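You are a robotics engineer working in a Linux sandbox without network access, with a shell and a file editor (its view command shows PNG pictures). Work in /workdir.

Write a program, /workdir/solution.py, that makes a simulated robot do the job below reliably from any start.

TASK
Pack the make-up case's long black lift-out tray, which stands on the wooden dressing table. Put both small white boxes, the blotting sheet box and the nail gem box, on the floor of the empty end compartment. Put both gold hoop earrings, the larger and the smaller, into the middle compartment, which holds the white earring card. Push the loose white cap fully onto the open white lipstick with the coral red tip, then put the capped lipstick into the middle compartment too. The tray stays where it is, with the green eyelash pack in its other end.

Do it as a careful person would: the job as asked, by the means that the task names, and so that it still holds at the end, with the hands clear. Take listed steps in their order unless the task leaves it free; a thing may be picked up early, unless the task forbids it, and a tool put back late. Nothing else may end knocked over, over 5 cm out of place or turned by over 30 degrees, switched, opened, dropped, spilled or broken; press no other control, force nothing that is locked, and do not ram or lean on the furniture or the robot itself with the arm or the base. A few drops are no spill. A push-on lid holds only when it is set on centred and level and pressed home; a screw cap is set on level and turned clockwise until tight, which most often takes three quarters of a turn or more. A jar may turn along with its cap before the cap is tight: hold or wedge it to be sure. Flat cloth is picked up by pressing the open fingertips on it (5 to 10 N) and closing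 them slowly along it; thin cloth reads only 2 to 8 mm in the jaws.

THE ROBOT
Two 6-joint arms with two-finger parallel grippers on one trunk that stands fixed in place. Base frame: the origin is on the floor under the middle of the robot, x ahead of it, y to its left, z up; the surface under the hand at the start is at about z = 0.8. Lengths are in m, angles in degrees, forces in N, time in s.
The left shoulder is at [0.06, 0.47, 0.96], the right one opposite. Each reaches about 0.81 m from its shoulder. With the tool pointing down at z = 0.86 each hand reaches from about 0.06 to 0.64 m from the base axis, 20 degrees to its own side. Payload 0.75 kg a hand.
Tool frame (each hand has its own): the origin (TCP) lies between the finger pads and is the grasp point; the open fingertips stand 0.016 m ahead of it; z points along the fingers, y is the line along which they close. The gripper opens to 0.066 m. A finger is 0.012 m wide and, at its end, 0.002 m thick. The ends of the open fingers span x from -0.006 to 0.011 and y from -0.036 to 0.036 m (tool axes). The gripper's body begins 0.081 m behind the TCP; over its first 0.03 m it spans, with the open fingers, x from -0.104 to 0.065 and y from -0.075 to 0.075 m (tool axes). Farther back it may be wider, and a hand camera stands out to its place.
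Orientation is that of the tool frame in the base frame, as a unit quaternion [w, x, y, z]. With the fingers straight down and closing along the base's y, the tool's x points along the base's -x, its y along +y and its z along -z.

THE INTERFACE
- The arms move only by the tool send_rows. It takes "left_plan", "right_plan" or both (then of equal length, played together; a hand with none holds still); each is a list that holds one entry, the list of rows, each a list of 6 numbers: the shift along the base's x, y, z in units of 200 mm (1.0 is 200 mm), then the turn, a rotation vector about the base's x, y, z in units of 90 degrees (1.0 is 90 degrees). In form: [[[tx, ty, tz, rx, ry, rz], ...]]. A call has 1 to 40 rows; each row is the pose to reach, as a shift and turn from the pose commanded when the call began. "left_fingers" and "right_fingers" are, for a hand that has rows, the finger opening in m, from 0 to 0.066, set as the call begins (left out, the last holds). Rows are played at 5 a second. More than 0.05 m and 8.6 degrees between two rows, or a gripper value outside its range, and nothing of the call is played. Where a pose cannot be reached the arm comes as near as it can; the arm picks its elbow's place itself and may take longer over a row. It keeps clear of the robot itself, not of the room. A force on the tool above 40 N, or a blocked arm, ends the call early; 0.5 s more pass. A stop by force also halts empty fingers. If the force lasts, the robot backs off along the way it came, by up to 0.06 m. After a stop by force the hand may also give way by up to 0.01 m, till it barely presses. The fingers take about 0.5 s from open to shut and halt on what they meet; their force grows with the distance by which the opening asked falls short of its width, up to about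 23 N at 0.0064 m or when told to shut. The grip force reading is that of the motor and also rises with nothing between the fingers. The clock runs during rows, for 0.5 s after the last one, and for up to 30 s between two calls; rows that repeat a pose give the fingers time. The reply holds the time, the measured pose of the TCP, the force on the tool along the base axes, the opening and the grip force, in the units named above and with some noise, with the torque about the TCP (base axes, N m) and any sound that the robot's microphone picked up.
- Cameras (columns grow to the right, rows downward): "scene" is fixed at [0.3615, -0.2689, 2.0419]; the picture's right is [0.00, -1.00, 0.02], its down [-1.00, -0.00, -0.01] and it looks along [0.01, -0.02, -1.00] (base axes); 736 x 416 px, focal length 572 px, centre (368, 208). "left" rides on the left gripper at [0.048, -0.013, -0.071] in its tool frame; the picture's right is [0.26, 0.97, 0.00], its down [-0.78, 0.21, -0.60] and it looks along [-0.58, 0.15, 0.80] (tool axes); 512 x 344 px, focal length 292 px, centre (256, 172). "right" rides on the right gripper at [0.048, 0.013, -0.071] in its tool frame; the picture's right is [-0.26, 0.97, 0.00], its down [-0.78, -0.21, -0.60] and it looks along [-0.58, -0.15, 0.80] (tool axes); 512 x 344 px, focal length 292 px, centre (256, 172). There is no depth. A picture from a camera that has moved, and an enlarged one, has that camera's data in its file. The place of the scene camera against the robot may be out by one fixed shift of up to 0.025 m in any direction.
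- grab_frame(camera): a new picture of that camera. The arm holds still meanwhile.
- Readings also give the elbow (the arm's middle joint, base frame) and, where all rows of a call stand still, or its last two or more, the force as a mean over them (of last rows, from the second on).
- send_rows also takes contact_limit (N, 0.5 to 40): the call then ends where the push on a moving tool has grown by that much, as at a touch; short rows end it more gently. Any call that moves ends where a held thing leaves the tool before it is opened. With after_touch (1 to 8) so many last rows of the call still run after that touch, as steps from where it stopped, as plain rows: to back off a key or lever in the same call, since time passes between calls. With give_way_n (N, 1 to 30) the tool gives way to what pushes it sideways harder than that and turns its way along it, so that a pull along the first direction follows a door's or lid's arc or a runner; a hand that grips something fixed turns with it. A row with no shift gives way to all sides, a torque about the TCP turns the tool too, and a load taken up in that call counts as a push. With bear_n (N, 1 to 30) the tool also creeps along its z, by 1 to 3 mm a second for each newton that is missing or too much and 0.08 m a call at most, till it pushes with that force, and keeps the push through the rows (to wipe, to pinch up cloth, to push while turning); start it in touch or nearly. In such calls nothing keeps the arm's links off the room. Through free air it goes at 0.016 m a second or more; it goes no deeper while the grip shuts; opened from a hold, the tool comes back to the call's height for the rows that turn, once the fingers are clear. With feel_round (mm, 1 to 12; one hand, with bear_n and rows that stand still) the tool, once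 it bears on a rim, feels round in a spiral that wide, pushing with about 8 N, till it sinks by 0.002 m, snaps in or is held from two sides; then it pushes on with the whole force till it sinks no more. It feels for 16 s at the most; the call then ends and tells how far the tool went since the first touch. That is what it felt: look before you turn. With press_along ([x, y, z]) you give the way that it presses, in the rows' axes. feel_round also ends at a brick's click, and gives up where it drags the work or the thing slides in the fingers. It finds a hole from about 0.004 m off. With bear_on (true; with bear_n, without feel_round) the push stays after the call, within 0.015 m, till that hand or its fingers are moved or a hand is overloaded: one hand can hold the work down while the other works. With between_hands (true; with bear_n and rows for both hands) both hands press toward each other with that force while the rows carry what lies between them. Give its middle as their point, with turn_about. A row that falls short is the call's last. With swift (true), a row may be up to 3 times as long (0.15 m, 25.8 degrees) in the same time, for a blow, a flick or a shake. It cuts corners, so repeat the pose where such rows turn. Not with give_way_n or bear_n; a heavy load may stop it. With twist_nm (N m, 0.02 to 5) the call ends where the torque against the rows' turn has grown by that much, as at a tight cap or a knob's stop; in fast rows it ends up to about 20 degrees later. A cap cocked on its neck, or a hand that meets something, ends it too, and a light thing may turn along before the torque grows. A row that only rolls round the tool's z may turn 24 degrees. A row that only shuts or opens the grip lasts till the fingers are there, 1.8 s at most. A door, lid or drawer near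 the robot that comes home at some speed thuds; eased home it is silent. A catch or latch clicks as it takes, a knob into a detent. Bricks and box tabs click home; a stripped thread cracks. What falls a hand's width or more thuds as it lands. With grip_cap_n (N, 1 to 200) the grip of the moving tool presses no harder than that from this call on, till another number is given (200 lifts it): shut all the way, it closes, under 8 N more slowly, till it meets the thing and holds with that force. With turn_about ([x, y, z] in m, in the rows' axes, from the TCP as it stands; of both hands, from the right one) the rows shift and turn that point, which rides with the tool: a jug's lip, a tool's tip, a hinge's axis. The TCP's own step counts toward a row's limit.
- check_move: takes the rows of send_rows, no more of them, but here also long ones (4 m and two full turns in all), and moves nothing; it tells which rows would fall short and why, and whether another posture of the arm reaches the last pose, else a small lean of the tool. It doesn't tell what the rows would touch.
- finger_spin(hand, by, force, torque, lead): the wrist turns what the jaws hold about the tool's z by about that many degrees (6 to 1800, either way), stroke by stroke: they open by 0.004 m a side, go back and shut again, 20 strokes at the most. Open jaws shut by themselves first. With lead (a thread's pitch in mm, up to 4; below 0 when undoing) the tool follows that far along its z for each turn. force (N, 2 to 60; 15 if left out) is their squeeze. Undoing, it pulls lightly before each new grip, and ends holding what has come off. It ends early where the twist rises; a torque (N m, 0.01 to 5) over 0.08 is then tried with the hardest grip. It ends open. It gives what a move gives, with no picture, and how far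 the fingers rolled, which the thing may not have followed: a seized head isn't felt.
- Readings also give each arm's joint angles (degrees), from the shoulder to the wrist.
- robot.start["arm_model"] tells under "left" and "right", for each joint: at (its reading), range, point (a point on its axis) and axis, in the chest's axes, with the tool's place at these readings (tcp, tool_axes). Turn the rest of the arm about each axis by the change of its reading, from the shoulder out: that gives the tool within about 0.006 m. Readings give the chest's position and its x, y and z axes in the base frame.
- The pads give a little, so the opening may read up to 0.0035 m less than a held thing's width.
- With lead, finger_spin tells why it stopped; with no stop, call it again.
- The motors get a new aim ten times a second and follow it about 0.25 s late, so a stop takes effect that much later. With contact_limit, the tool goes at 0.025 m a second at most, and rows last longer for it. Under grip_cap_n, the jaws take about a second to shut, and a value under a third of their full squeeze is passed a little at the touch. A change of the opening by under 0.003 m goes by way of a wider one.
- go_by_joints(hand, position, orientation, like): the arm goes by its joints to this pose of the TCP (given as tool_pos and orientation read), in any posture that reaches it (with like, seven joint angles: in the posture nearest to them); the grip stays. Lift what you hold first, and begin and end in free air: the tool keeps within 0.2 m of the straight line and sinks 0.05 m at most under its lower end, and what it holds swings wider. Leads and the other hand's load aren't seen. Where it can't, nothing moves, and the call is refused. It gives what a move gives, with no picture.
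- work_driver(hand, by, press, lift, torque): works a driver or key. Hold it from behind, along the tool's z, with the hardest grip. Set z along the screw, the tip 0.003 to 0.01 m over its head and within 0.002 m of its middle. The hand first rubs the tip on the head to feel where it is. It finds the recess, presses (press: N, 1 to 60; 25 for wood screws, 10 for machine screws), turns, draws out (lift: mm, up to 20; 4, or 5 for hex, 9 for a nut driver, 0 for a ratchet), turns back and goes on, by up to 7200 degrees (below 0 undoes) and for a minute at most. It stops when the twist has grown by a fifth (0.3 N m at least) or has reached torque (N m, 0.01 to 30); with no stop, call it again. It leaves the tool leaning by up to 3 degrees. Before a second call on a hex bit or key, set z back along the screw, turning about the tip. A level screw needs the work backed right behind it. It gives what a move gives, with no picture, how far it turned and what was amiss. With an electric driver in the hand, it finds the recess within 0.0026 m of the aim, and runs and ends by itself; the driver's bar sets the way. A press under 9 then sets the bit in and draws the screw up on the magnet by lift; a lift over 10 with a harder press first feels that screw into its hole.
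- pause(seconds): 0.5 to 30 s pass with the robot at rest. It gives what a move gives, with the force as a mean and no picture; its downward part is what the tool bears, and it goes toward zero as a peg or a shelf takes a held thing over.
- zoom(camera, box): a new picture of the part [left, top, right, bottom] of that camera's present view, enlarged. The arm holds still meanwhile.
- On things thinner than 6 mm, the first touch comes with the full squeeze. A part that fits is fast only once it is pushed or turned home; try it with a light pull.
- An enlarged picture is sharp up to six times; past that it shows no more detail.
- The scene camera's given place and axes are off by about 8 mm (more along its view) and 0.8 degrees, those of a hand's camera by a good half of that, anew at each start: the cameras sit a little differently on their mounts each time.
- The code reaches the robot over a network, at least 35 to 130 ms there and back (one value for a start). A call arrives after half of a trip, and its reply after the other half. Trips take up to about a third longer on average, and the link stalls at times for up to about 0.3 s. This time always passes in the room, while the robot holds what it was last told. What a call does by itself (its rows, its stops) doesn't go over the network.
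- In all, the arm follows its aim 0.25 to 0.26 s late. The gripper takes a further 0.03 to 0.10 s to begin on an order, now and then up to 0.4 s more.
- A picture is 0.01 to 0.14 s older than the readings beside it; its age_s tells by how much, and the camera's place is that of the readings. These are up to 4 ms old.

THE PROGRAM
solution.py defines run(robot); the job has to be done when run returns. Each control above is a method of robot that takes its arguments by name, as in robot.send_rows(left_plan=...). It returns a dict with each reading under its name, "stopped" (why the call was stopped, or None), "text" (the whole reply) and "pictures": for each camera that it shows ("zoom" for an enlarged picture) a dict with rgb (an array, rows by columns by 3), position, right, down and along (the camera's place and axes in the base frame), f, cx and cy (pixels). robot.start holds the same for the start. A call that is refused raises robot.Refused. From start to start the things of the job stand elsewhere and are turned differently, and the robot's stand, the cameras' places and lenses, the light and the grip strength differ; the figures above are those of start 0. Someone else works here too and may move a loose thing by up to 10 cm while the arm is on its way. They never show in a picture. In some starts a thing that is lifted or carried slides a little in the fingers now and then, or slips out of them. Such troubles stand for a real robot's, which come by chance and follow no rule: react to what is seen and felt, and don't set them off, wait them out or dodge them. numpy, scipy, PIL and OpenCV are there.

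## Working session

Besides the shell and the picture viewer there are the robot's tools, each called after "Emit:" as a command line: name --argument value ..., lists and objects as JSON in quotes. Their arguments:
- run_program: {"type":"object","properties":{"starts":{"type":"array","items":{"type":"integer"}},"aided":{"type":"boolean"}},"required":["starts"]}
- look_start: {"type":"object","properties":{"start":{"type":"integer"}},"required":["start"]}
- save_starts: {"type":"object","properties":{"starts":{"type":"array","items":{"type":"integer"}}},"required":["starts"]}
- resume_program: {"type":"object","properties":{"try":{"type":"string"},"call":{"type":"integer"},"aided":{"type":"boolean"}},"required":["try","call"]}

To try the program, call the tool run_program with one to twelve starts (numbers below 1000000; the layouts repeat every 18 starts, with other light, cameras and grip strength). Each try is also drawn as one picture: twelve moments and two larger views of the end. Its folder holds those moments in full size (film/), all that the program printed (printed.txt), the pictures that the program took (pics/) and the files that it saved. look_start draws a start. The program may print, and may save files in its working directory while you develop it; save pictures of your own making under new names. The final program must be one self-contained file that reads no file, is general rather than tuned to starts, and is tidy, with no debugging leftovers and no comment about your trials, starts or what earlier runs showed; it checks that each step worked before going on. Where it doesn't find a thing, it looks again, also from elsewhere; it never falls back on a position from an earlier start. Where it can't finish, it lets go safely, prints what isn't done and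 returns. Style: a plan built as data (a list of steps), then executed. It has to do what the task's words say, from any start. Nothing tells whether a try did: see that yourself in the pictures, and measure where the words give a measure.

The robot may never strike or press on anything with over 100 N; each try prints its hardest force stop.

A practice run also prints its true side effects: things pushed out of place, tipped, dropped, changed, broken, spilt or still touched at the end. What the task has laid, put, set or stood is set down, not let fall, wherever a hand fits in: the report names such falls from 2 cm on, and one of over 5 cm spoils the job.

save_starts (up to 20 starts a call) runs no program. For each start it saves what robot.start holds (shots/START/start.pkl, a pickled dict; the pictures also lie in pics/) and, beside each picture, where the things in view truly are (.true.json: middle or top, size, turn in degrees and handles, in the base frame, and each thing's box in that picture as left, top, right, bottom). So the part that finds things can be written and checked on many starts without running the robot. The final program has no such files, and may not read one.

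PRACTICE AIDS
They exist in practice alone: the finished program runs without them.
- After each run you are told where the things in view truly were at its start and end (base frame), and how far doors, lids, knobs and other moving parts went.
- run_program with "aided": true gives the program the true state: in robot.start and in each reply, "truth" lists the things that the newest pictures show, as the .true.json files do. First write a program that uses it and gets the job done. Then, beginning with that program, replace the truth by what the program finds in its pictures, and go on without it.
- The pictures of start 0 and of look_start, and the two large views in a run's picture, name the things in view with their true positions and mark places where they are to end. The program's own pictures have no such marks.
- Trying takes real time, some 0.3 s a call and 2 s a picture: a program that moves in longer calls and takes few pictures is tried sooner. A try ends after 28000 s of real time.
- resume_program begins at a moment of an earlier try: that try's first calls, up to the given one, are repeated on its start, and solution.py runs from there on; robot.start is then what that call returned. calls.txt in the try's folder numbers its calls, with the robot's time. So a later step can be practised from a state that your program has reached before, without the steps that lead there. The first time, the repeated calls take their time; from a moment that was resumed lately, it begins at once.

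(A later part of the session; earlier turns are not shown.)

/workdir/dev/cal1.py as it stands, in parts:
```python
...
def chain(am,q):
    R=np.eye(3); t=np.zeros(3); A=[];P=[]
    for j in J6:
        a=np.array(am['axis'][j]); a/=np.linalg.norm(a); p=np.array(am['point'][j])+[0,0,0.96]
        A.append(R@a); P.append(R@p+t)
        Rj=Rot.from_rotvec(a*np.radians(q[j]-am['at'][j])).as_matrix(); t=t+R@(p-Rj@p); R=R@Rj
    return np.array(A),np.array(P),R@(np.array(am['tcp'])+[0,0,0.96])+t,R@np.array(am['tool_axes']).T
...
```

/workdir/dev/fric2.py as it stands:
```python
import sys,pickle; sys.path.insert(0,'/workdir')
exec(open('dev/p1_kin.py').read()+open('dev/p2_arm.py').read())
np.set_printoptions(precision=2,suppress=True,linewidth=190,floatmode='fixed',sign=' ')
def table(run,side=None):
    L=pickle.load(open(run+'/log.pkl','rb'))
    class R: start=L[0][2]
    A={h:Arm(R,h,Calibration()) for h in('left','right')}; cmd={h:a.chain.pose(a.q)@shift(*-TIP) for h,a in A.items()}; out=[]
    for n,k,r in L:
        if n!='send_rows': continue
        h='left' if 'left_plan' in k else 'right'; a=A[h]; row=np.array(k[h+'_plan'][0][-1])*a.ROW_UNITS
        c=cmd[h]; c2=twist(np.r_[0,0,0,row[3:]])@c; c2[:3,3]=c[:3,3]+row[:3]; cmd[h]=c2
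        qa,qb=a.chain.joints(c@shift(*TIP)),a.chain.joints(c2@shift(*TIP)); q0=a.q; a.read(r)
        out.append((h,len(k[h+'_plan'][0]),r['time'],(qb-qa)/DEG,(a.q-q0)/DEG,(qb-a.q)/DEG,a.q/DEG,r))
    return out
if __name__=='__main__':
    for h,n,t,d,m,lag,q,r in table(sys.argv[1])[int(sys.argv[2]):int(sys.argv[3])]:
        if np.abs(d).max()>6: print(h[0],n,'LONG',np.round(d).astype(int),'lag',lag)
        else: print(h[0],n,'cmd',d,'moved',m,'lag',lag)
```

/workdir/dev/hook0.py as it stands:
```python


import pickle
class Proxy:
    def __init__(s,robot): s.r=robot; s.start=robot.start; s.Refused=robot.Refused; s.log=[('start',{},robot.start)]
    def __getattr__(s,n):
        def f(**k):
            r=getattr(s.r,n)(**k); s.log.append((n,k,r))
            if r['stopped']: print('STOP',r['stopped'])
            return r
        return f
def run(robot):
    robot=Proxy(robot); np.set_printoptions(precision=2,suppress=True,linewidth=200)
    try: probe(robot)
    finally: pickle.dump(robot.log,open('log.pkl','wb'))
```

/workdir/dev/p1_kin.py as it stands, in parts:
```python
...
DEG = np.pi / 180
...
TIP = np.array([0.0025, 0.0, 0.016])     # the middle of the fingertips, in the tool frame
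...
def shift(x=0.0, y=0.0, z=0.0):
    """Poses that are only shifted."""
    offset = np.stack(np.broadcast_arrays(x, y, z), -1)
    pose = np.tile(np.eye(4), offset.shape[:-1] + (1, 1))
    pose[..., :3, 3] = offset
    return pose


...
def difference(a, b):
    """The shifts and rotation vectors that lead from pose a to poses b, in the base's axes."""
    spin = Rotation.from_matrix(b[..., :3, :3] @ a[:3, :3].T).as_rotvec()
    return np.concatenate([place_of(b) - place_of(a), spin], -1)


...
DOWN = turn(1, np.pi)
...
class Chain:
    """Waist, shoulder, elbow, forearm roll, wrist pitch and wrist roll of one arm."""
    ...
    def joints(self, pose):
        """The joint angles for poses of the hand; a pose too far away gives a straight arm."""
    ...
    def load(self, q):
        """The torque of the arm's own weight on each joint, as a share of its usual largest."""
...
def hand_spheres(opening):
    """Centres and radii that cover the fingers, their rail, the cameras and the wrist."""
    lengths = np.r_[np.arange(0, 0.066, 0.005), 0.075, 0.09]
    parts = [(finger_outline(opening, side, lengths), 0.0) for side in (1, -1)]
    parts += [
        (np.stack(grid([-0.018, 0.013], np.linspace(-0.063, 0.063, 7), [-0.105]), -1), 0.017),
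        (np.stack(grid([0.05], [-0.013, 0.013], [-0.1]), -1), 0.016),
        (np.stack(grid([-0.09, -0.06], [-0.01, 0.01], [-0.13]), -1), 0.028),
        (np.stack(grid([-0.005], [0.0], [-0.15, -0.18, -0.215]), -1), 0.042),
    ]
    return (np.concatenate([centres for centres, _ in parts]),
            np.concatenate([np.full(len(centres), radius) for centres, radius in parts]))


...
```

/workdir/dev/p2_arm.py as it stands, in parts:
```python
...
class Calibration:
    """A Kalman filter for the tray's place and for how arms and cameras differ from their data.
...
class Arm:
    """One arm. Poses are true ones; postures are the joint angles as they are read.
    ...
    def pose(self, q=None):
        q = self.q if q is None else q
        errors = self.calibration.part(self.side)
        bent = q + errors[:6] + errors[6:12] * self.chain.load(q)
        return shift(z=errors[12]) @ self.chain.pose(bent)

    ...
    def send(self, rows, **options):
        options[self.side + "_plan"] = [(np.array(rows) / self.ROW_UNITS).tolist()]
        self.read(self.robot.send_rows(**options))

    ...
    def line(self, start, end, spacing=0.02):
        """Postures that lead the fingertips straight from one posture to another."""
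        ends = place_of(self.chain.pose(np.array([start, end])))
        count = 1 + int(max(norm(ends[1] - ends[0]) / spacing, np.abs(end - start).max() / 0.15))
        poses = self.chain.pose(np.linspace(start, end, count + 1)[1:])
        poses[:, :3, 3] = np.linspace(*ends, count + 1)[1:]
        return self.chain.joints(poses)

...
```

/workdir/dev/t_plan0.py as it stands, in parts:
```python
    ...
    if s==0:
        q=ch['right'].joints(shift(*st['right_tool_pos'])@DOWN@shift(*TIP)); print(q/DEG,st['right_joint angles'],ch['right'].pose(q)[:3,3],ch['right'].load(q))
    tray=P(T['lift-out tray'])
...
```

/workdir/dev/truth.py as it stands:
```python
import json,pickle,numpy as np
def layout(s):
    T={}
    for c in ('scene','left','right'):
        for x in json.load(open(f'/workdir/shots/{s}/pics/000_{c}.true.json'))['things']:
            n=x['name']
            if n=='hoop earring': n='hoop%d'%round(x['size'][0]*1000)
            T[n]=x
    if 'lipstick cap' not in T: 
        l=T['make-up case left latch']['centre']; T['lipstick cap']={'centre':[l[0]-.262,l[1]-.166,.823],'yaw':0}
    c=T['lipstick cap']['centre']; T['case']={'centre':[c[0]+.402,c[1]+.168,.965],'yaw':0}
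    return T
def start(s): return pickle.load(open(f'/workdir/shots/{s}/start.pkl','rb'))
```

```bash
cd /workdir && python3 - <<'EOF'
import sys; sys.path.insert(0,'dev')
from fric2 import *
T=table('runs/007_start0')
fig=np.full((900,1400,3),255,'u1')
lag=np.array([t[5] for t in T]); q=np.array([t[6] for t in T]); raw=np.array([t[7]['right_joint angles'] for t in T])[:,[0,1,3,4,5,6]]
for j in range(6):
    y0=75+150*j; cv2.line(fig,(0,y0),(1400,y0),(200,200,200)); s=70/max(abs(lag[:,j]).max(),.5); cv2.putText(fig,'j%d lag, full %.2f'%(j,70/s),(5,y0-55),0,.5,(0,0,0))
    for i in range(len(T)): cv2.circle(fig,(10+i*10,int(y0-lag[i,j]*s)),2,(255,0,0),-1)
cv2.imwrite('/tmp/m1.png',fig)
for n,j in enumerate((0,1,2,5)): print(j,q[1+27*n:28+27*n,j]-q[1+27*n,j])
print(lag[-16:])
EOF
```

```text
0 [ 0.00  0.03  0.06  0.21  0.24  0.28  0.36  0.54  0.66  0.68  0.69  0.73  0.76  0.99  0.99  1.01  1.01  1.02  1.03  0.98  0.92  0.78  0.76  0.63  0.53  0.42  0.41]
1 [ 0.00  0.07  0.10  0.12  0.13  0.14  0.25  0.28  0.28  0.30  0.32  0.32  0.34  0.35  0.35  0.94  0.97  1.22  1.23  1.22  1.25  1.30  1.29  1.32  1.25  1.24  1.24]
2 [ 0.00  0.06  0.25  0.39  0.45  0.49  0.72  0.80  0.85  0.91  0.89  0.93  0.92  0.94  0.96  1.00  1.04  1.06  1.05  0.95  0.85  0.66  0.48  0.06 -0.19 -0.27 -0.67]
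5 [ 0.00 -0.01 -0.02 -0.02 -0.02  0.11  0.42  0.41  0.41  0.40  0.40  0.51  0.50  0.50  0.47  0.78  0.76  0.76  0.19  0.20  0.26  0.14 -0.34 -0.50 -0.67 -1.15 -1.27]
[[ 0.01 -0.75 -0.15 -0.17  0.15  0.14]
 [ 0.07 -0.66 -0.22 -0.27  0.11  0.20]
 [ 0.06 -0.85 -0.16 -0.27  0.22  0.28]
 [ 0.23 -0.90 -0.35 -0.25 -0.24  0.38]
 [ 0.43 -0.87 -0.74  0.07 -0.14 -0.81]
 [ 0.08 -0.96 -0.56 -0.22  0.02  0.03]
 [-0.04 -1.15 -0.12 -0.01 -0.23  0.45]
 [ 0.11 -0.96 -0.35 -0.25  0.06  0.23]
 [ 0.19 -0.95 -0.53 -0.04  0.06  0.40]
 [ 0.08 -1.08 -0.53 -0.14  0.08  0.60]
 [ 0.07 -0.85 -0.02 -0.27  0.12 -0.06]
 [-0.08 -0.78 -0.16 -0.23 -0.03  0.06]
 [-0.02 -0.68 -0.20 -0.08  0.17 -0.04]
 [-0.03 -0.87 -0.02 -0.24  0.12  0.15]
 [-0.04 -0.65 -0.15 -0.08  0.25  0.20]
 [ 0.01 -0.94 -0.31 -0.04  0.33 -0.02]]
```

View /tmp/m1.png

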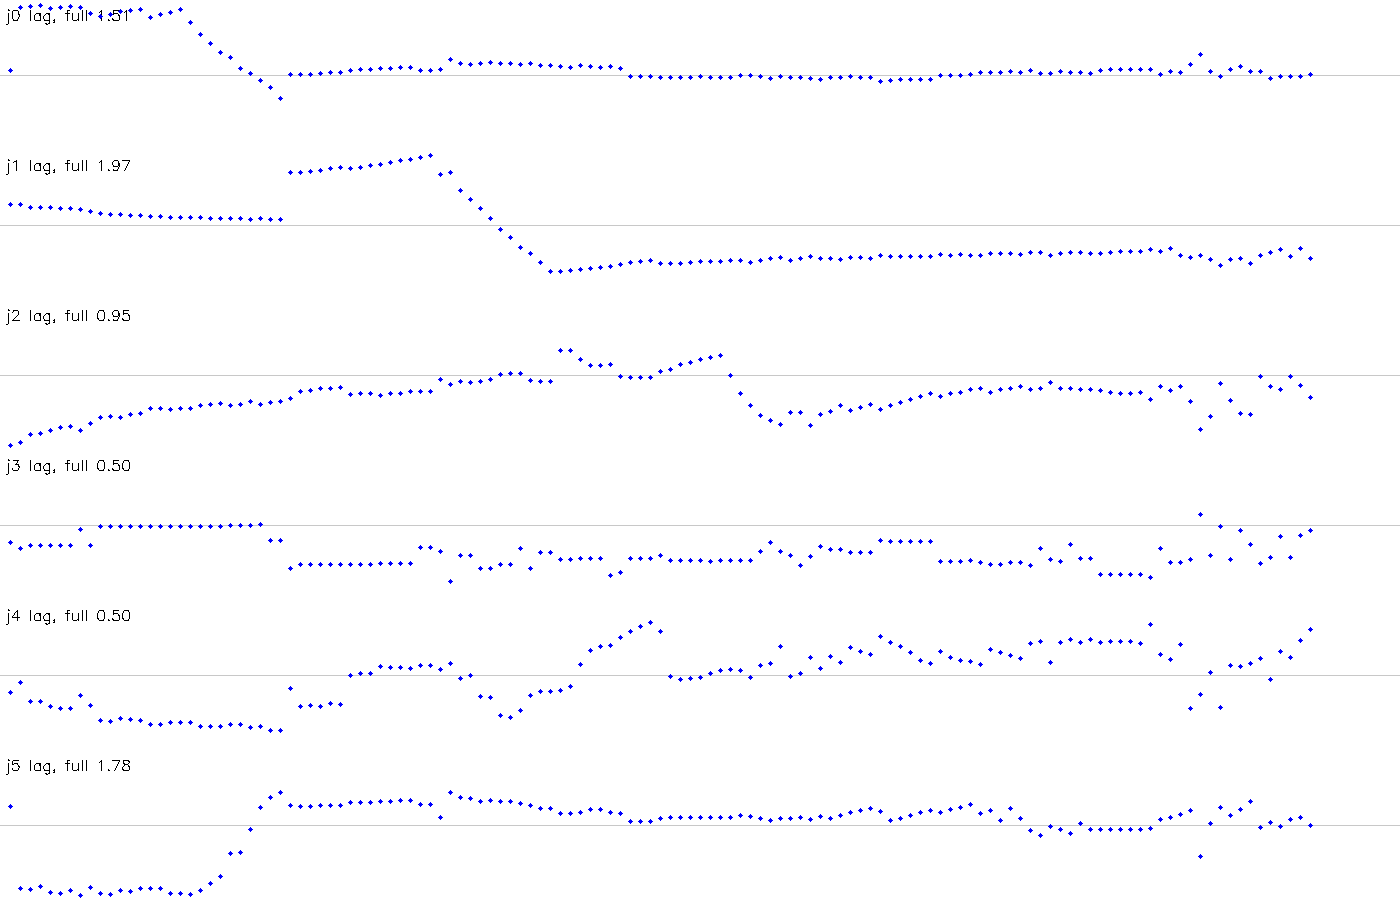

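```bash
cd /workdir; ls runs/007_start0/film; python3 - <<'EOF'
import sys; sys.path.insert(0,'dev')
from fric2 import *
T=table('runs/007_start0')
for i in (0,1,10,17,27,28,45,54,55,70,82,100,112): print(i,T[i][7]['right_tool_pos'],T[i][7]['right_contact_force'],T[i][7]['right_moment'])
import glob,json
for f in sorted(glob.glob('shots/*/pics/*.true.json')):
    for t in json.load(open(f))['things']:
        if t['name']=='make-up case':
            s=int(f.split('/')[1]); import truth; print(s,t['centre'],t['size'],t['yaw'],np.array(t['centre'])-truth.layout(s)['lipstick cap']['centre'])
EOF
```

```text
00_0s.png
01_10s.png
02_25s.png
03_36s.png
04_46s.png
05_62s.png
06_73s.png
07_89s.png
08_100s.png
09_114s.png
10_136s.png
11_148s.png
0 [0.4173, -0.549, 0.965] [-19.8, 4.8, -4.4] [-0.26, -1.09, 0.13]
1 [0.4199, -0.5387, 0.9652] [-21.5, -4.4, -2.8] [0.58, -1.23, -0.6]
10 [0.4214, -0.5351, 0.9652] [-20.0, -3.6, -3.2] [0.6, -1.39, -0.62]
17 [0.4223, -0.5331, 0.9651] [-15.4, -4.6, -0.7] [0.66, -1.34, -0.56]
27 [0.4219, -0.5366, 0.9652] [-14.6, 4.3, -1.3] [-0.44, -0.96, 0.22]
28 [0.4227, -0.5395, 0.9546] [-21.6, 2.6, 5.2] [-0.04, -2.49, 0.05]
45 [0.4236, -0.5415, 0.9478] [-11.3, 0.7, 7.0] [0.0, -1.61, 0.14]
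54 [0.4233, -0.5412, 0.9477] [3.9, -1.9, -0.5] [0.17, -0.72, -0.01]
55 [0.4098, -0.5382, 0.9357] [13.6, -3.1, 1.5] [-0.01, 0.33, 0.03]
70 [0.4052, -0.5358, 0.933] [7.5, -0.7, -0.2] [-0.11, 0.02, 0.01]
82 [0.4148, -0.5379, 0.9412] [-1.9, -0.6, -2.8] [0.13, 0.35, 0.04]
100 [0.4164, -0.5387, 0.9435] [-2.2, 1.7, -3.4] [-0.13, -0.14, 0.02]
112 [0.4164, -0.5387, 0.9435] [3.2, -0.2, -0.4] [-0.04, 0.14, -0.01]
15 [0.672, -0.132, 0.965] [0.38, 0.278, 0.33] 0.0 [ 0.40  0.17  0.14]
15 [0.672, -0.132, 0.965] [0.38, 0.278, 0.33] 0.0 [ 0.40  0.17  0.14]
15 [0.672, -0.132, 0.965] [0.38, 0.278, 0.33] 0.0 [ 0.40  0.17  0.14]
2 [0.672, -0.032, 0.965] [0.38, 0.278, 0.33] 0.0 [ 0.40  0.17  0.14]
2 [0.672, -0.032, 0.965] [0.38, 0.278, 0.33] 0.0 [ 0.40  0.17  0.14]
2 [0.672, -0.032, 0.965] [0.38, 0.278, 0.33] 0.0 [ 0.40  0.17  0.14]
```

View /workdir/runs/007_start0/film.png

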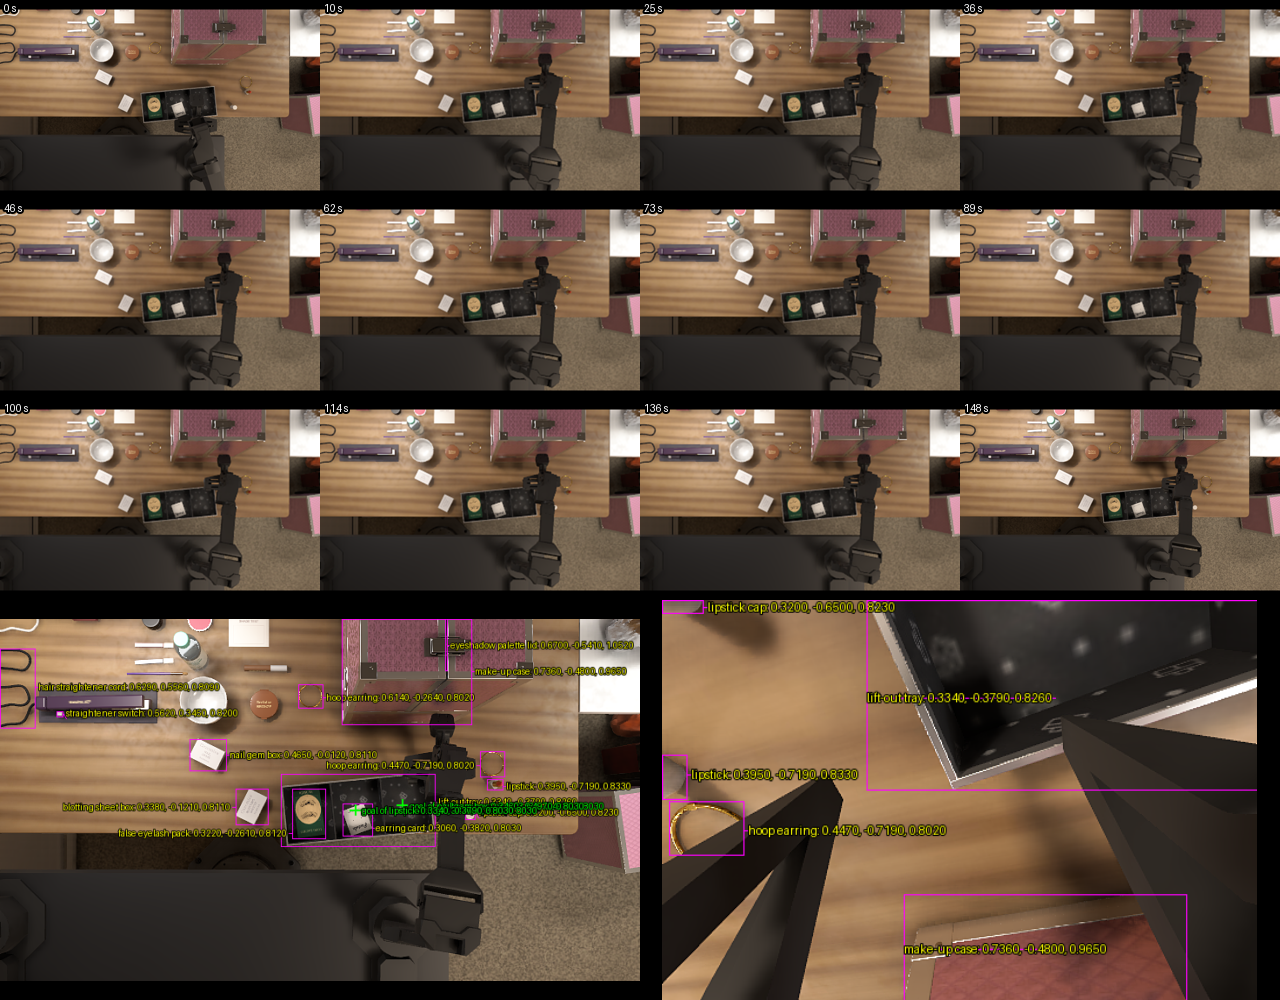

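```bash
cd /workdir && sed -i 's/(np.stack(grid(\[-0.09, -0.06\], \[-0.01, 0.01\], \[-0.13\]), -1), 0.028)/(np.stack(grid([-0.097, -0.06], [-0.01, 0.01], [-0.13]), -1), 0.028)/' dev/p1_kin.py && cat > /tmp/pr.py <<'EOF'
def probe(robot):
    a=Arm(robot,'left',Calibration()); T=shift(*-TIP)
    aim=a.q.copy()
    def go(qs):
        nonlocal aim
        a.send(difference(a.chain.pose(aim)@T,a.chain.pose(np.array(qs))@T)); aim=np.array(qs[-1])
    g=a.chain.joints(shift(.45,.47,1.0)@DOWN); go(list(np.linspace(aim,g,12)[1:])+[g]*5)
    for j in range(6):
        e=np.eye(6)[j]*DEG
        for v in (2,-2,2,-2,1.5,0): go([(aim+g+v*e)/2,g+v*e,g+v*e])
    for j in (4,0):
        e=np.eye(6)[j]*DEG
        go([aim+1.5*e]*2)
        for i in range(16): go([aim+0.08*e])
    for i in range(8):
        go(list(np.linspace(aim,g+np.array([10,-15,20,10,-10,40])*DEG,10)[1:])); go(list(np.linspace(aim,g,10)[1:])+[g])
EOF
cat dev/p1_kin.py dev/p2_arm.py dev/hook0.py /tmp/pr.py > solution.py
```

```text
(no output)
```

Emit:
run_program --starts '[0]' --aided true

```text
start 0: the program ran to its end; ended at 118 s after 87 calls; force stops 0; side effects: none; picture: runs/008_start0/film.png
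truly, at the start (base frame, m): blotting sheet box middle [0.338, -0.121, 0.811], turned -26.0 degrees; lift-out tray card compartment top [0.346, -0.497, 0.803], turned 96.0 degrees; nail gem box middle [0.465, -0.012, 0.811], turned -116.0 degrees; hoop earring middle [0.447, -0.719, 0.802], turned 176.0 degrees; lift-out tray jewellery compartment top [0.334, -0.379, 0.803], turned 96.0 degrees; hoop earring middle [0.614, -0.264, 0.802], turned 33.0 degrees; lipstick middle [0.395, -0.719, 0.833], turned -56.0 degrees; lift-out tray middle [0.334, -0.379, 0.826], turned 96.0 degrees; earring card middle [0.306, -0.382, 0.803], turned 110.0 degrees; false eyelash pack middle [0.322, -0.261, 0.812], turned 98.0 degrees; straightener switch middle [0.562, 0.345, 0.82], slid to 0.0 (shut 0.0, open 0.01); lipstick cap middle [0.32, -0.65, 0.823], turned -90.0 degrees; hair straightener plug middle [0.65, 0.688, 0.95], turned 0.0 degrees; hair straightener cord middle [0.629, 0.556, 0.809]; hair straightener middle [0.578, 0.261, 0.822], turned -90.0 degrees; straightener arm middle [0.585, 0.244, 0.848], turned to -0.0 degrees (shut 0.0, open 7.0)
truly, at the end (base frame, m): blotting sheet box middle [0.338, -0.121, 0.811], turned -26.0 degrees; lift-out tray card compartment top [0.346, -0.497, 0.803], turned 96.0 degrees; nail gem box middle [0.465, -0.012, 0.811], turned -116.0 degrees; hoop earring middle [0.447, -0.719, 0.802], turned 176.0 degrees; lift-out tray jewellery compartment top [0.334, -0.379, 0.803], turned 96.0 degrees; hoop earring middle [0.614, -0.264, 0.802], turned 33.0 degrees; lipstick middle [0.395, -0.719, 0.833], turned -56.0 degrees; straightener switch middle [0.562, 0.345, 0.82], slid to 0.0 (shut 0.0, open 0.01); lift-out tray middle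 [0.334, -0.379, 0.826], turned 96.0 degrees; earring card middle [0.306, -0.382, 0.803], turned 110.0 degrees; hair straightener cord middle [0.629, 0.556, 0.809]; hair straightener plug middle [0.65, 0.688, 0.95], turned 0.0 degrees; hair straightener middle [0.578, 0.261, 0.822], turned -90.0 degrees; false eyelash pack middle [0.322, -0.261, 0.812], turned 98.0 degrees; straightener arm middle [0.585, 0.244, 0.848], turned to -0.0 degrees (shut 0.0, open 7.0); heat mat middle [0.585, 0.26, 0.802], turned -90.0 degrees
truly, parts that move: straightener switch slides from 0 (shut) to 10 (open) mm: 0 at the start, 0 to 0 on the way, 0 at the end; straightener arm turns from 0 (shut) to 7 (open) degrees: -0 at the start, -0 to -0 on the way, -0 at the end; make-up case left latch turns from 0 (shut) to 120 (open) degrees: -0 at the start, -0 to -0 on the way, -0 at the end
```

```bash
cd /workdir && cat >> dev/fric2.py <<'EOF'
def taus(run,T):
    L=pickle.load(open(run+'/log.pkl','rb')); out=[]
    for t in T:
        h=t[0]; c=Chain(L[0][2]['arm_model'][h],np.array([0,0,.96])); q=t[6]*DEG; P=c.pose(q)@shift(*-TIP)
        J=difference(P,c.pose(q+1e-5*np.eye(6))@shift(*-TIP))/1e-5
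        out.append(J@np.r_[t[7][h+'_contact_force'],t[7][h+'_moment']])
    return np.array(out)
EOF
python3 - <<'EOF'
import sys; sys.path.insert(0,'dev')
from fric2 import *
T=table('runs/008_start0'); ta=taus('runs/008_start0',T)
for i,(t,u) in enumerate(zip(T,ta)):
    if i<54 or (i>70 and i%2==0): print(i,'lag',t[5],'tau',u)
EOF
```

```text
0 lag [-0.12  0.65 -0.62 -0.00 -0.14 -0.12] tau [ 0.31  0.80  3.91  0.09  2.71  0.01]
1 lag [ 0.19  0.61 -0.49  0.00 -0.12  0.02] tau [-0.36  0.14  2.58 -0.16  2.10  0.08]
2 lag [-0.19  0.66 -0.59 -0.00  0.16 -0.14] tau [ 0.19 -0.09  2.04  0.03  1.88  0.03]
3 lag [ 0.21  0.45 -0.49  0.00  0.04 -0.07] tau [-0.39  0.95  4.23 -0.20  2.19  0.04]
4 lag [-0.11  0.41 -0.44 -0.00  0.03 -0.05] tau [ 0.68 -0.19  1.07  0.27  1.07  0.01]
5 lag [ 0.25  0.51 -0.55  0.00  0.16  0.01] tau [-0.14  0.12  1.38 -0.12  1.13 -0.02]
6 lag [-0.09  0.43 -0.48 -0.00  0.17  0.14] tau [ 0.16 -0.22  0.92  0.02  1.00 -0.04]
7 lag [-0.04  0.82 -0.51  0.00  0.20  0.18] tau [ 0.06 -0.79  0.28  0.01  0.93  0.06]
8 lag [-0.04 -1.25 -0.35 -0.00  0.06  0.19] tau [ 0.20  0.53 -2.40  0.09 -1.79  0.03]
9 lag [-0.02  0.68 -0.40  0.00  0.12  0.21] tau [ 0.57 -0.06  2.17  0.23  1.58 -0.02]
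10 lag [ 0.02 -1.02 -0.48 -0.00  0.19  0.13] tau [ 0.37  0.85 -2.46  0.14 -2.22  0.02]
11 lag [-0.00  0.78 -0.40  0.00  0.20  0.11] tau [-0.02 -1.09  0.18 -0.09  0.66 -0.02]
12 lag [-0.00 -0.79 -0.41  0.00  0.05  0.11] tau [ 0.29  0.85 -0.77  0.08 -0.82 -0.02]
13 lag [ 0.04 -0.75  0.03  0.00  0.08  0.16] tau [ 0.36 -0.43 -3.50  0.14 -2.26 -0.01]
14 lag [ 0.00 -0.74 -0.99 -0.00  0.07  0.11] tau [-0.20  2.53  3.02 -0.14  1.05 -0.00]
15 lag [ 0.03 -0.76  0.18  0.00  0.07  0.14] tau [-0.06 -0.92 -5.00 -0.09 -3.13  0.02]
16 lag [ 0.03 -0.67 -0.64 -0.00  0.11  0.14] tau [-0.01  2.70  4.09 -0.06  1.19 -0.03]
17 lag [ 0.03 -0.61 -0.11  0.00  0.16  0.14] tau [ 0.11 -0.30 -3.56  0.01 -2.60 -0.03]
18 lag [ 0.01 -0.65 -1.08  0.00  0.02  0.13] tau [ 0.02  2.58  3.07 -0.05  0.97 -0.02]
19 lag [ 0.02 -0.56 -0.89  0.49  0.20 -0.24] tau [-0.07  2.52  2.95 -0.20  0.83 -0.07]
20 lag [ 0.03 -0.66 -0.46 -0.38 -0.03 -0.06] tau [ 0.29  1.89  2.54  0.33  0.65  0.04]
21 lag [ 0.09 -0.61 -0.48  0.04 -0.06 -0.12] tau [-0.13  1.14  0.88 -0.18  0.17  0.02]
22 lag [ 0.01 -0.60 -0.40 -0.27 -0.03  0.03] tau [ 0.21  1.39  1.06  0.21  0.14  0.02]
23 lag [ 0.00 -0.60 -0.38  0.23 -0.05 -0.18] tau [ 0.15  1.59  1.35 -0.08  0.27 -0.02]
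24 lag [ 0.01 -0.54 -0.41 -0.23  0.15  0.16] tau [ 0.16 -0.08 -2.18  0.20 -1.17 -0.01]
25 lag [ 0.03 -0.53 -0.39 -0.23  0.40  0.17] tau [ 0.25  1.08  0.15  0.08 -0.84  0.02]
26 lag [ 0.03 -0.50 -0.44 -0.23 -0.14  0.18] tau [ 0.02  0.88  0.65 -0.04  0.34  0.02]
27 lag [ 0.04 -0.51 -0.38 -0.23  0.48  0.18] tau [ 0.21  0.40 -0.95  0.05 -1.29  0.02]
28 lag [ 0.04 -0.53 -0.35 -0.23 -0.09  0.19] tau [ 0.08  0.83 -0.03  0.02 -0.13  0.04]
29 lag [ 0.06 -0.40 -0.46 -0.23  0.18  0.20] tau [ 0.45  1.64  2.92  0.17  0.79  0.02]
30 lag [ 0.06 -0.53 -0.23 -0.23 -0.39  0.20] tau [ 0.29  1.08  0.75  0.14  0.29  0.02]
31 lag [ 0.06 -0.47 -0.27 -0.01  0.05  0.23] tau [-0.12  1.09  1.09 -0.11  0.06 -0.04]
32 lag [ 0.05 -0.48 -0.23  0.01  0.03 -0.00] tau [ 0.07  0.86  1.05 -0.06  0.15  0.01]
33 lag [ 0.06 -0.41 -0.31 -0.01  0.15  0.23] tau [ 0.12  0.13 -1.42 -0.01 -1.15 -0.04]
34 lag [ 0.05 -0.40 -0.30  0.01  0.13 -0.11] tau [ 0.06  1.03  1.21 -0.00  0.19  0.06]
35 lag [ 0.06 -0.40 -0.26 -0.01  0.09  0.19] tau [ 0.04  0.66  0.58 -0.07 -0.06 -0.08]
36 lag [ 0.06 -0.42 -0.24 -0.00  0.08 -0.28] tau [ 0.14  0.47 -0.41  0.01 -0.42  0.02]
37 lag [ 0.04 -0.47 -0.15  0.00  0.17  0.04] tau [-0.17  0.58  0.22 -0.14 -0.51  0.05]
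38 lag [ 0.04 -0.47 -0.15  0.00  0.25  0.04] tau [ 0.06  0.39 -0.20  0.02 -0.71  0.02]
39 lag [ 0.04 -0.45 -0.16  0.00  0.32  0.04] tau [-0.12 -0.85 -3.36 -0.11 -1.97  0.01]
40 lag [ 0.09 -0.44 -0.24  0.00  0.24  0.09] tau [ 0.05  0.12 -0.41 -0.02 -0.71 -0.01]
41 lag [ 0.09 -0.42 -0.25  0.00  0.31  0.09] tau [ 0.03  0.32 -0.46 -0.05 -0.82  0.01]
42 lag [ 0.09 -0.42 -0.25  0.00  0.39  0.09] tau [ 0.16  0.05 -0.42  0.04 -0.64  0.00]
43 lag [ 0.09 -0.40 -0.27  0.00  0.47  0.09] tau [ 0.01 -0.04 -2.21 -0.05 -1.79 -0.01]
44 lag [ 0.07 -0.36 -0.31  0.00  0.44  0.07] tau [ 0.48 -0.22 -0.79  0.13 -0.78 -0.02]
45 lag [ 0.07 -0.41 -0.24  0.00  0.39  0.07] tau [ 0.26 -0.17 -2.07  0.08 -1.69 -0.03]
46 lag [ 0.07 -0.38 -0.29  0.00  0.48  0.07] tau [ 0.23 -0.27 -2.15  0.07 -1.68  0.00]
47 lag [ 0.07 -0.33 -0.31  0.00  0.42  0.07] tau [-0.24  0.13 -0.79 -0.15 -1.01  0.01]
48 lag [ 0.07 -0.39 -0.24  0.00  0.37  0.07] tau [-0.39 -0.07 -1.58 -0.21 -1.38  0.01]
49 lag [ 0.07 -0.37 -0.26  0.00  0.46  0.07] tau [ 0.31 -0.19 -1.97  0.08 -1.58  0.00]
50 lag [ 0.07 -0.30 -0.38  0.00  0.58  0.07] tau [-0.06  0.11 -0.55 -0.08 -0.80  0.02]
51 lag [ 0.07 -0.28 -0.40  0.00  0.67  0.07] tau [-0.10 -0.07 -1.26 -0.12 -1.19 -0.01]
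52 lag [ 0.03 -0.32 -0.39  0.00  0.55  0.03] tau [-0.14 -0.20 -0.83 -0.14 -0.84 -0.05]
53 lag [ 0.03 -0.32 -0.39  0.00  0.63  0.03] tau [-0.12 -0.06 -1.09 -0.11 -1.07  0.01]
72 lag [ 0.04  0.50 -0.75 -0.35  0.25 -0.14] tau [ 0.50  1.30  5.48  0.38  2.83  0.06]
74 lag [ 0.01  0.75 -1.03 -0.23  0.39 -0.07] tau [ 0.03  1.70  5.32  0.10  2.64  0.02]
76 lag [ 0.10  0.71 -1.04 -0.35  0.57 -0.08] tau [-0.02  1.25  5.63  0.10  3.10  0.03]
78 lag [-0.03  0.77 -1.08 -0.12  0.54 -0.13] tau [ 0.11  1.68  5.65  0.19  2.83  0.06]
80 lag [-0.00  0.60 -0.86 -0.12  0.38 -0.22] tau [ 0.14  1.67  5.50  0.19  2.67  0.02]
82 lag [ 0.06  0.42 -0.72 -0.35  0.19 -0.13] tau [ 0.23  1.56  5.50  0.23  2.74  0.06]
84 lag [-0.01  0.55 -0.89 -0.23  0.34  0.01] tau [ 0.54  1.32  5.37  0.39  2.79  0.06]
86 lag [ 0.18  0.56 -0.78 -0.35  0.21 -0.01] tau [ 0.44  1.82  5.78  0.34  2.82  0.03]
```

```bash
cd /workdir && sed -i 's/    for n,k,r in L:/    for n,k,r,*_ in L:/' dev/fric2.py && python3 - <<'EOF'
import sys; sys.path.insert(0,'dev')
from fric2 import *
import truth
c=Chain(truth.start(0)['arm_model']['left'],np.array([0,0,.96]))
for run in ('003_start0','003_start11','003_start14','006_start5'):
  for h in ('left','right'):
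    T=[t for t in table('runs/'+run) if t[0]==h and np.abs(t[3]).max()>6]
    if len(T)<8: continue
    lag=np.array([t[5] for t in T]); sg=np.array([np.tanh(t[3]/2) for t in T]); ld=np.array([c.load(t[6]*DEG) for t in T]); line=''
    for j in range(1,6):
        A=np.c_[sg[:,j],ld[:,j],np.ones(len(T))]; x=np.linalg.lstsq(A,lag[:,j],rcond=None)[0]; line+=' | w%5.2f g%5.2f c%5.2f r%4.2f'%(*x,(A@x-lag[:,j]).std())
    print(run[4:],h[0],line)
T=table('runs/008_start0'); print(np.array([t[7]['left_tool_pos'] for t in T[72::2]]).std(0)*1e3)
T=[t for t in table('runs/003_start11') if t[0]=='left']
for t in T: print(t[6].round().astype(int),t[5],c.load(t[6]*DEG)[1:])
EOF
```

```text
start0 r  | w 0.69 g-1.83 c 0.60 r0.47 | w 0.37 g 1.57 c-1.45 r0.33 | w 0.17 g-0.22 c 0.11 r0.33 | w 0.09 g-0.40 c 0.08 r0.28 | w 0.02 g-0.79 c 0.02 r0.30
start11 l  | w 1.27 g-1.66 c 1.51 r0.43 | w 0.68 g 4.70 c-4.95 r0.77 | w 0.35 g 0.95 c 0.63 r0.61 | w 0.17 g-0.39 c 0.24 r0.52 | w-0.04 g-1.19 c-0.24 r0.49
start11 r  | w 0.79 g-1.27 c 0.69 r0.26 | w 0.43 g-4.83 c 4.26 r0.45 | w 0.38 g 1.24 c-0.81 r0.47 | w 0.01 g-0.05 c-0.16 r0.52 | w-0.15 g-1.33 c 0.48 r0.37
start14 l  | w 1.45 g-2.04 c 1.55 r0.40 | w 1.08 g-12.81 c12.09 r0.53 | w 0.58 g 1.27 c 0.72 r0.54 | w 0.46 g 1.01 c-0.78 r0.60 | w 0.08 g-2.21 c-0.50 r0.55
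start14 r  | w 0.80 g-1.41 c 0.73 r0.24 | w 0.35 g-0.87 c 0.61 r0.44 | w 0.45 g 0.88 c-0.86 r0.36 | w-0.03 g-0.23 c-0.07 r0.41 | w-0.02 g-0.98 c 0.39 r0.29
start5 l  | w 1.42 g-3.15 c 2.40 r0.66 | w 1.02 g-15.51 c14.51 r0.98 | w 1.20 g 1.94 c 0.45 r0.79 | w 0.50 g 2.26 c-1.90 r1.28 | w 0.60 g-1.78 c-0.27 r0.80
start5 r  | w 1.04 g-4.60 c 2.25 r0.50 | w 0.15 g-1.40 c 1.62 r1.16 | w 0.28 g 1.09 c-0.31 r0.37 | w 0.34 g 2.30 c-1.24 r0.75 | w 0.12 g-1.81 c 0.07 r0.61
[ 0.29  0.28  0.26]
[-19 -18 101  -1  96 -19] [-1.08 -0.61  1.26  0.80 -0.49 -1.00] [ 0.31  0.93 -0.09  0.34 -0.01]
[-61  38  52  -2  67 -30] [-0.14  1.21 -1.59  0.63  0.35  0.14] [ 0.97  0.99 -0.13  0.93 -0.19]
[-58  39  43  -9  75 -82] [ 0.49  0.32 -0.90 -0.68  0.56  0.27] [ 0.96  0.96 -0.08  0.72 -0.36]
[-63  39  40   6  83 -68] [ 0.02  0.58 -0.75  0.11  0.38  0.40] [ 0.96  0.95 -0.50  0.63 -0.20]
[-63  43  45   1  68 -58] [-0.07  0.72  0.17 -0.33 -0.41  0.44] [ 1.01  0.99 -0.32  0.86 -0.29]
[-54  26  60   3  90   1] [-0.32 -1.31  0.53  1.58 -0.57 -0.40] [ 0.83  0.94 -0.07  0.46  0.04]
[-63  48  33  17 106  -9] [-0.44  2.20 -3.39  1.30  1.31 -0.00] [ 1.01  0.90 -0.55  0.11  0.26]
[-66  42  44  14  87 -71] [-0.05 -1.03 -0.87  0.22  0.43 -0.26] [ 0.97  0.93 -0.74  0.28 -0.01]
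[-59  41  37   6 100 -83] [ 0.49 -0.76 -2.07 -0.54  1.29 -0.04] [ 0.94  0.89 -0.50  0.08 -0.01]
[-63  44  30  10 100 -66] [ 0.07  0.91 -0.98  0.19  0.22  0.21] [ 0.97  0.89 -0.60  0.32 -0.03]
[-58  31  54   4  87 -68] [ 0.20 -0.97 -0.37 -0.25  0.17 -0.27] [ 0.86  0.93 -0.45  0.39 -0.10]
[-57  30  63   5  82 -56] [ 0.34 -0.95  0.20  0.13 -0.36  0.50] [ 0.86  0.93 -0.43  0.35 -0.03]
[-51  26  58   1  95 -19] [-0.00 -1.50  0.23  0.62 -0.50 -0.03] [ 0.81  0.93 -0.14  0.36  0.01]
[-48  21  65  -9  82 -48] [-0.18 -0.95  0.03  0.40 -0.31 -0.46] [ 0.77  0.96 -0.01  0.58 -0.22]
[ -59   40   38    4   95 -102] [ 0.15  0.59 -0.50 -0.70 -0.24 -0.13] [ 0.93  0.89 -0.44  0.16 -0.12]
[-60  31  51   3  85 -97] [-0.03 -1.25  0.12 -0.83 -0.46  0.23] [ 0.87  0.92 -0.44  0.30 -0.18]
[-76  14  86  29  60 -63] [-0.11 -0.95  0.34  0.75 -0.31 -0.60] [ 0.70  0.96 -0.95  0.60 -0.03]
[-18 -19 103  -1  96 -19] [-1.82  0.34  0.20  0.95 -0.11 -1.60] [ 0.30  0.93 -0.08  0.34 -0.02]
```

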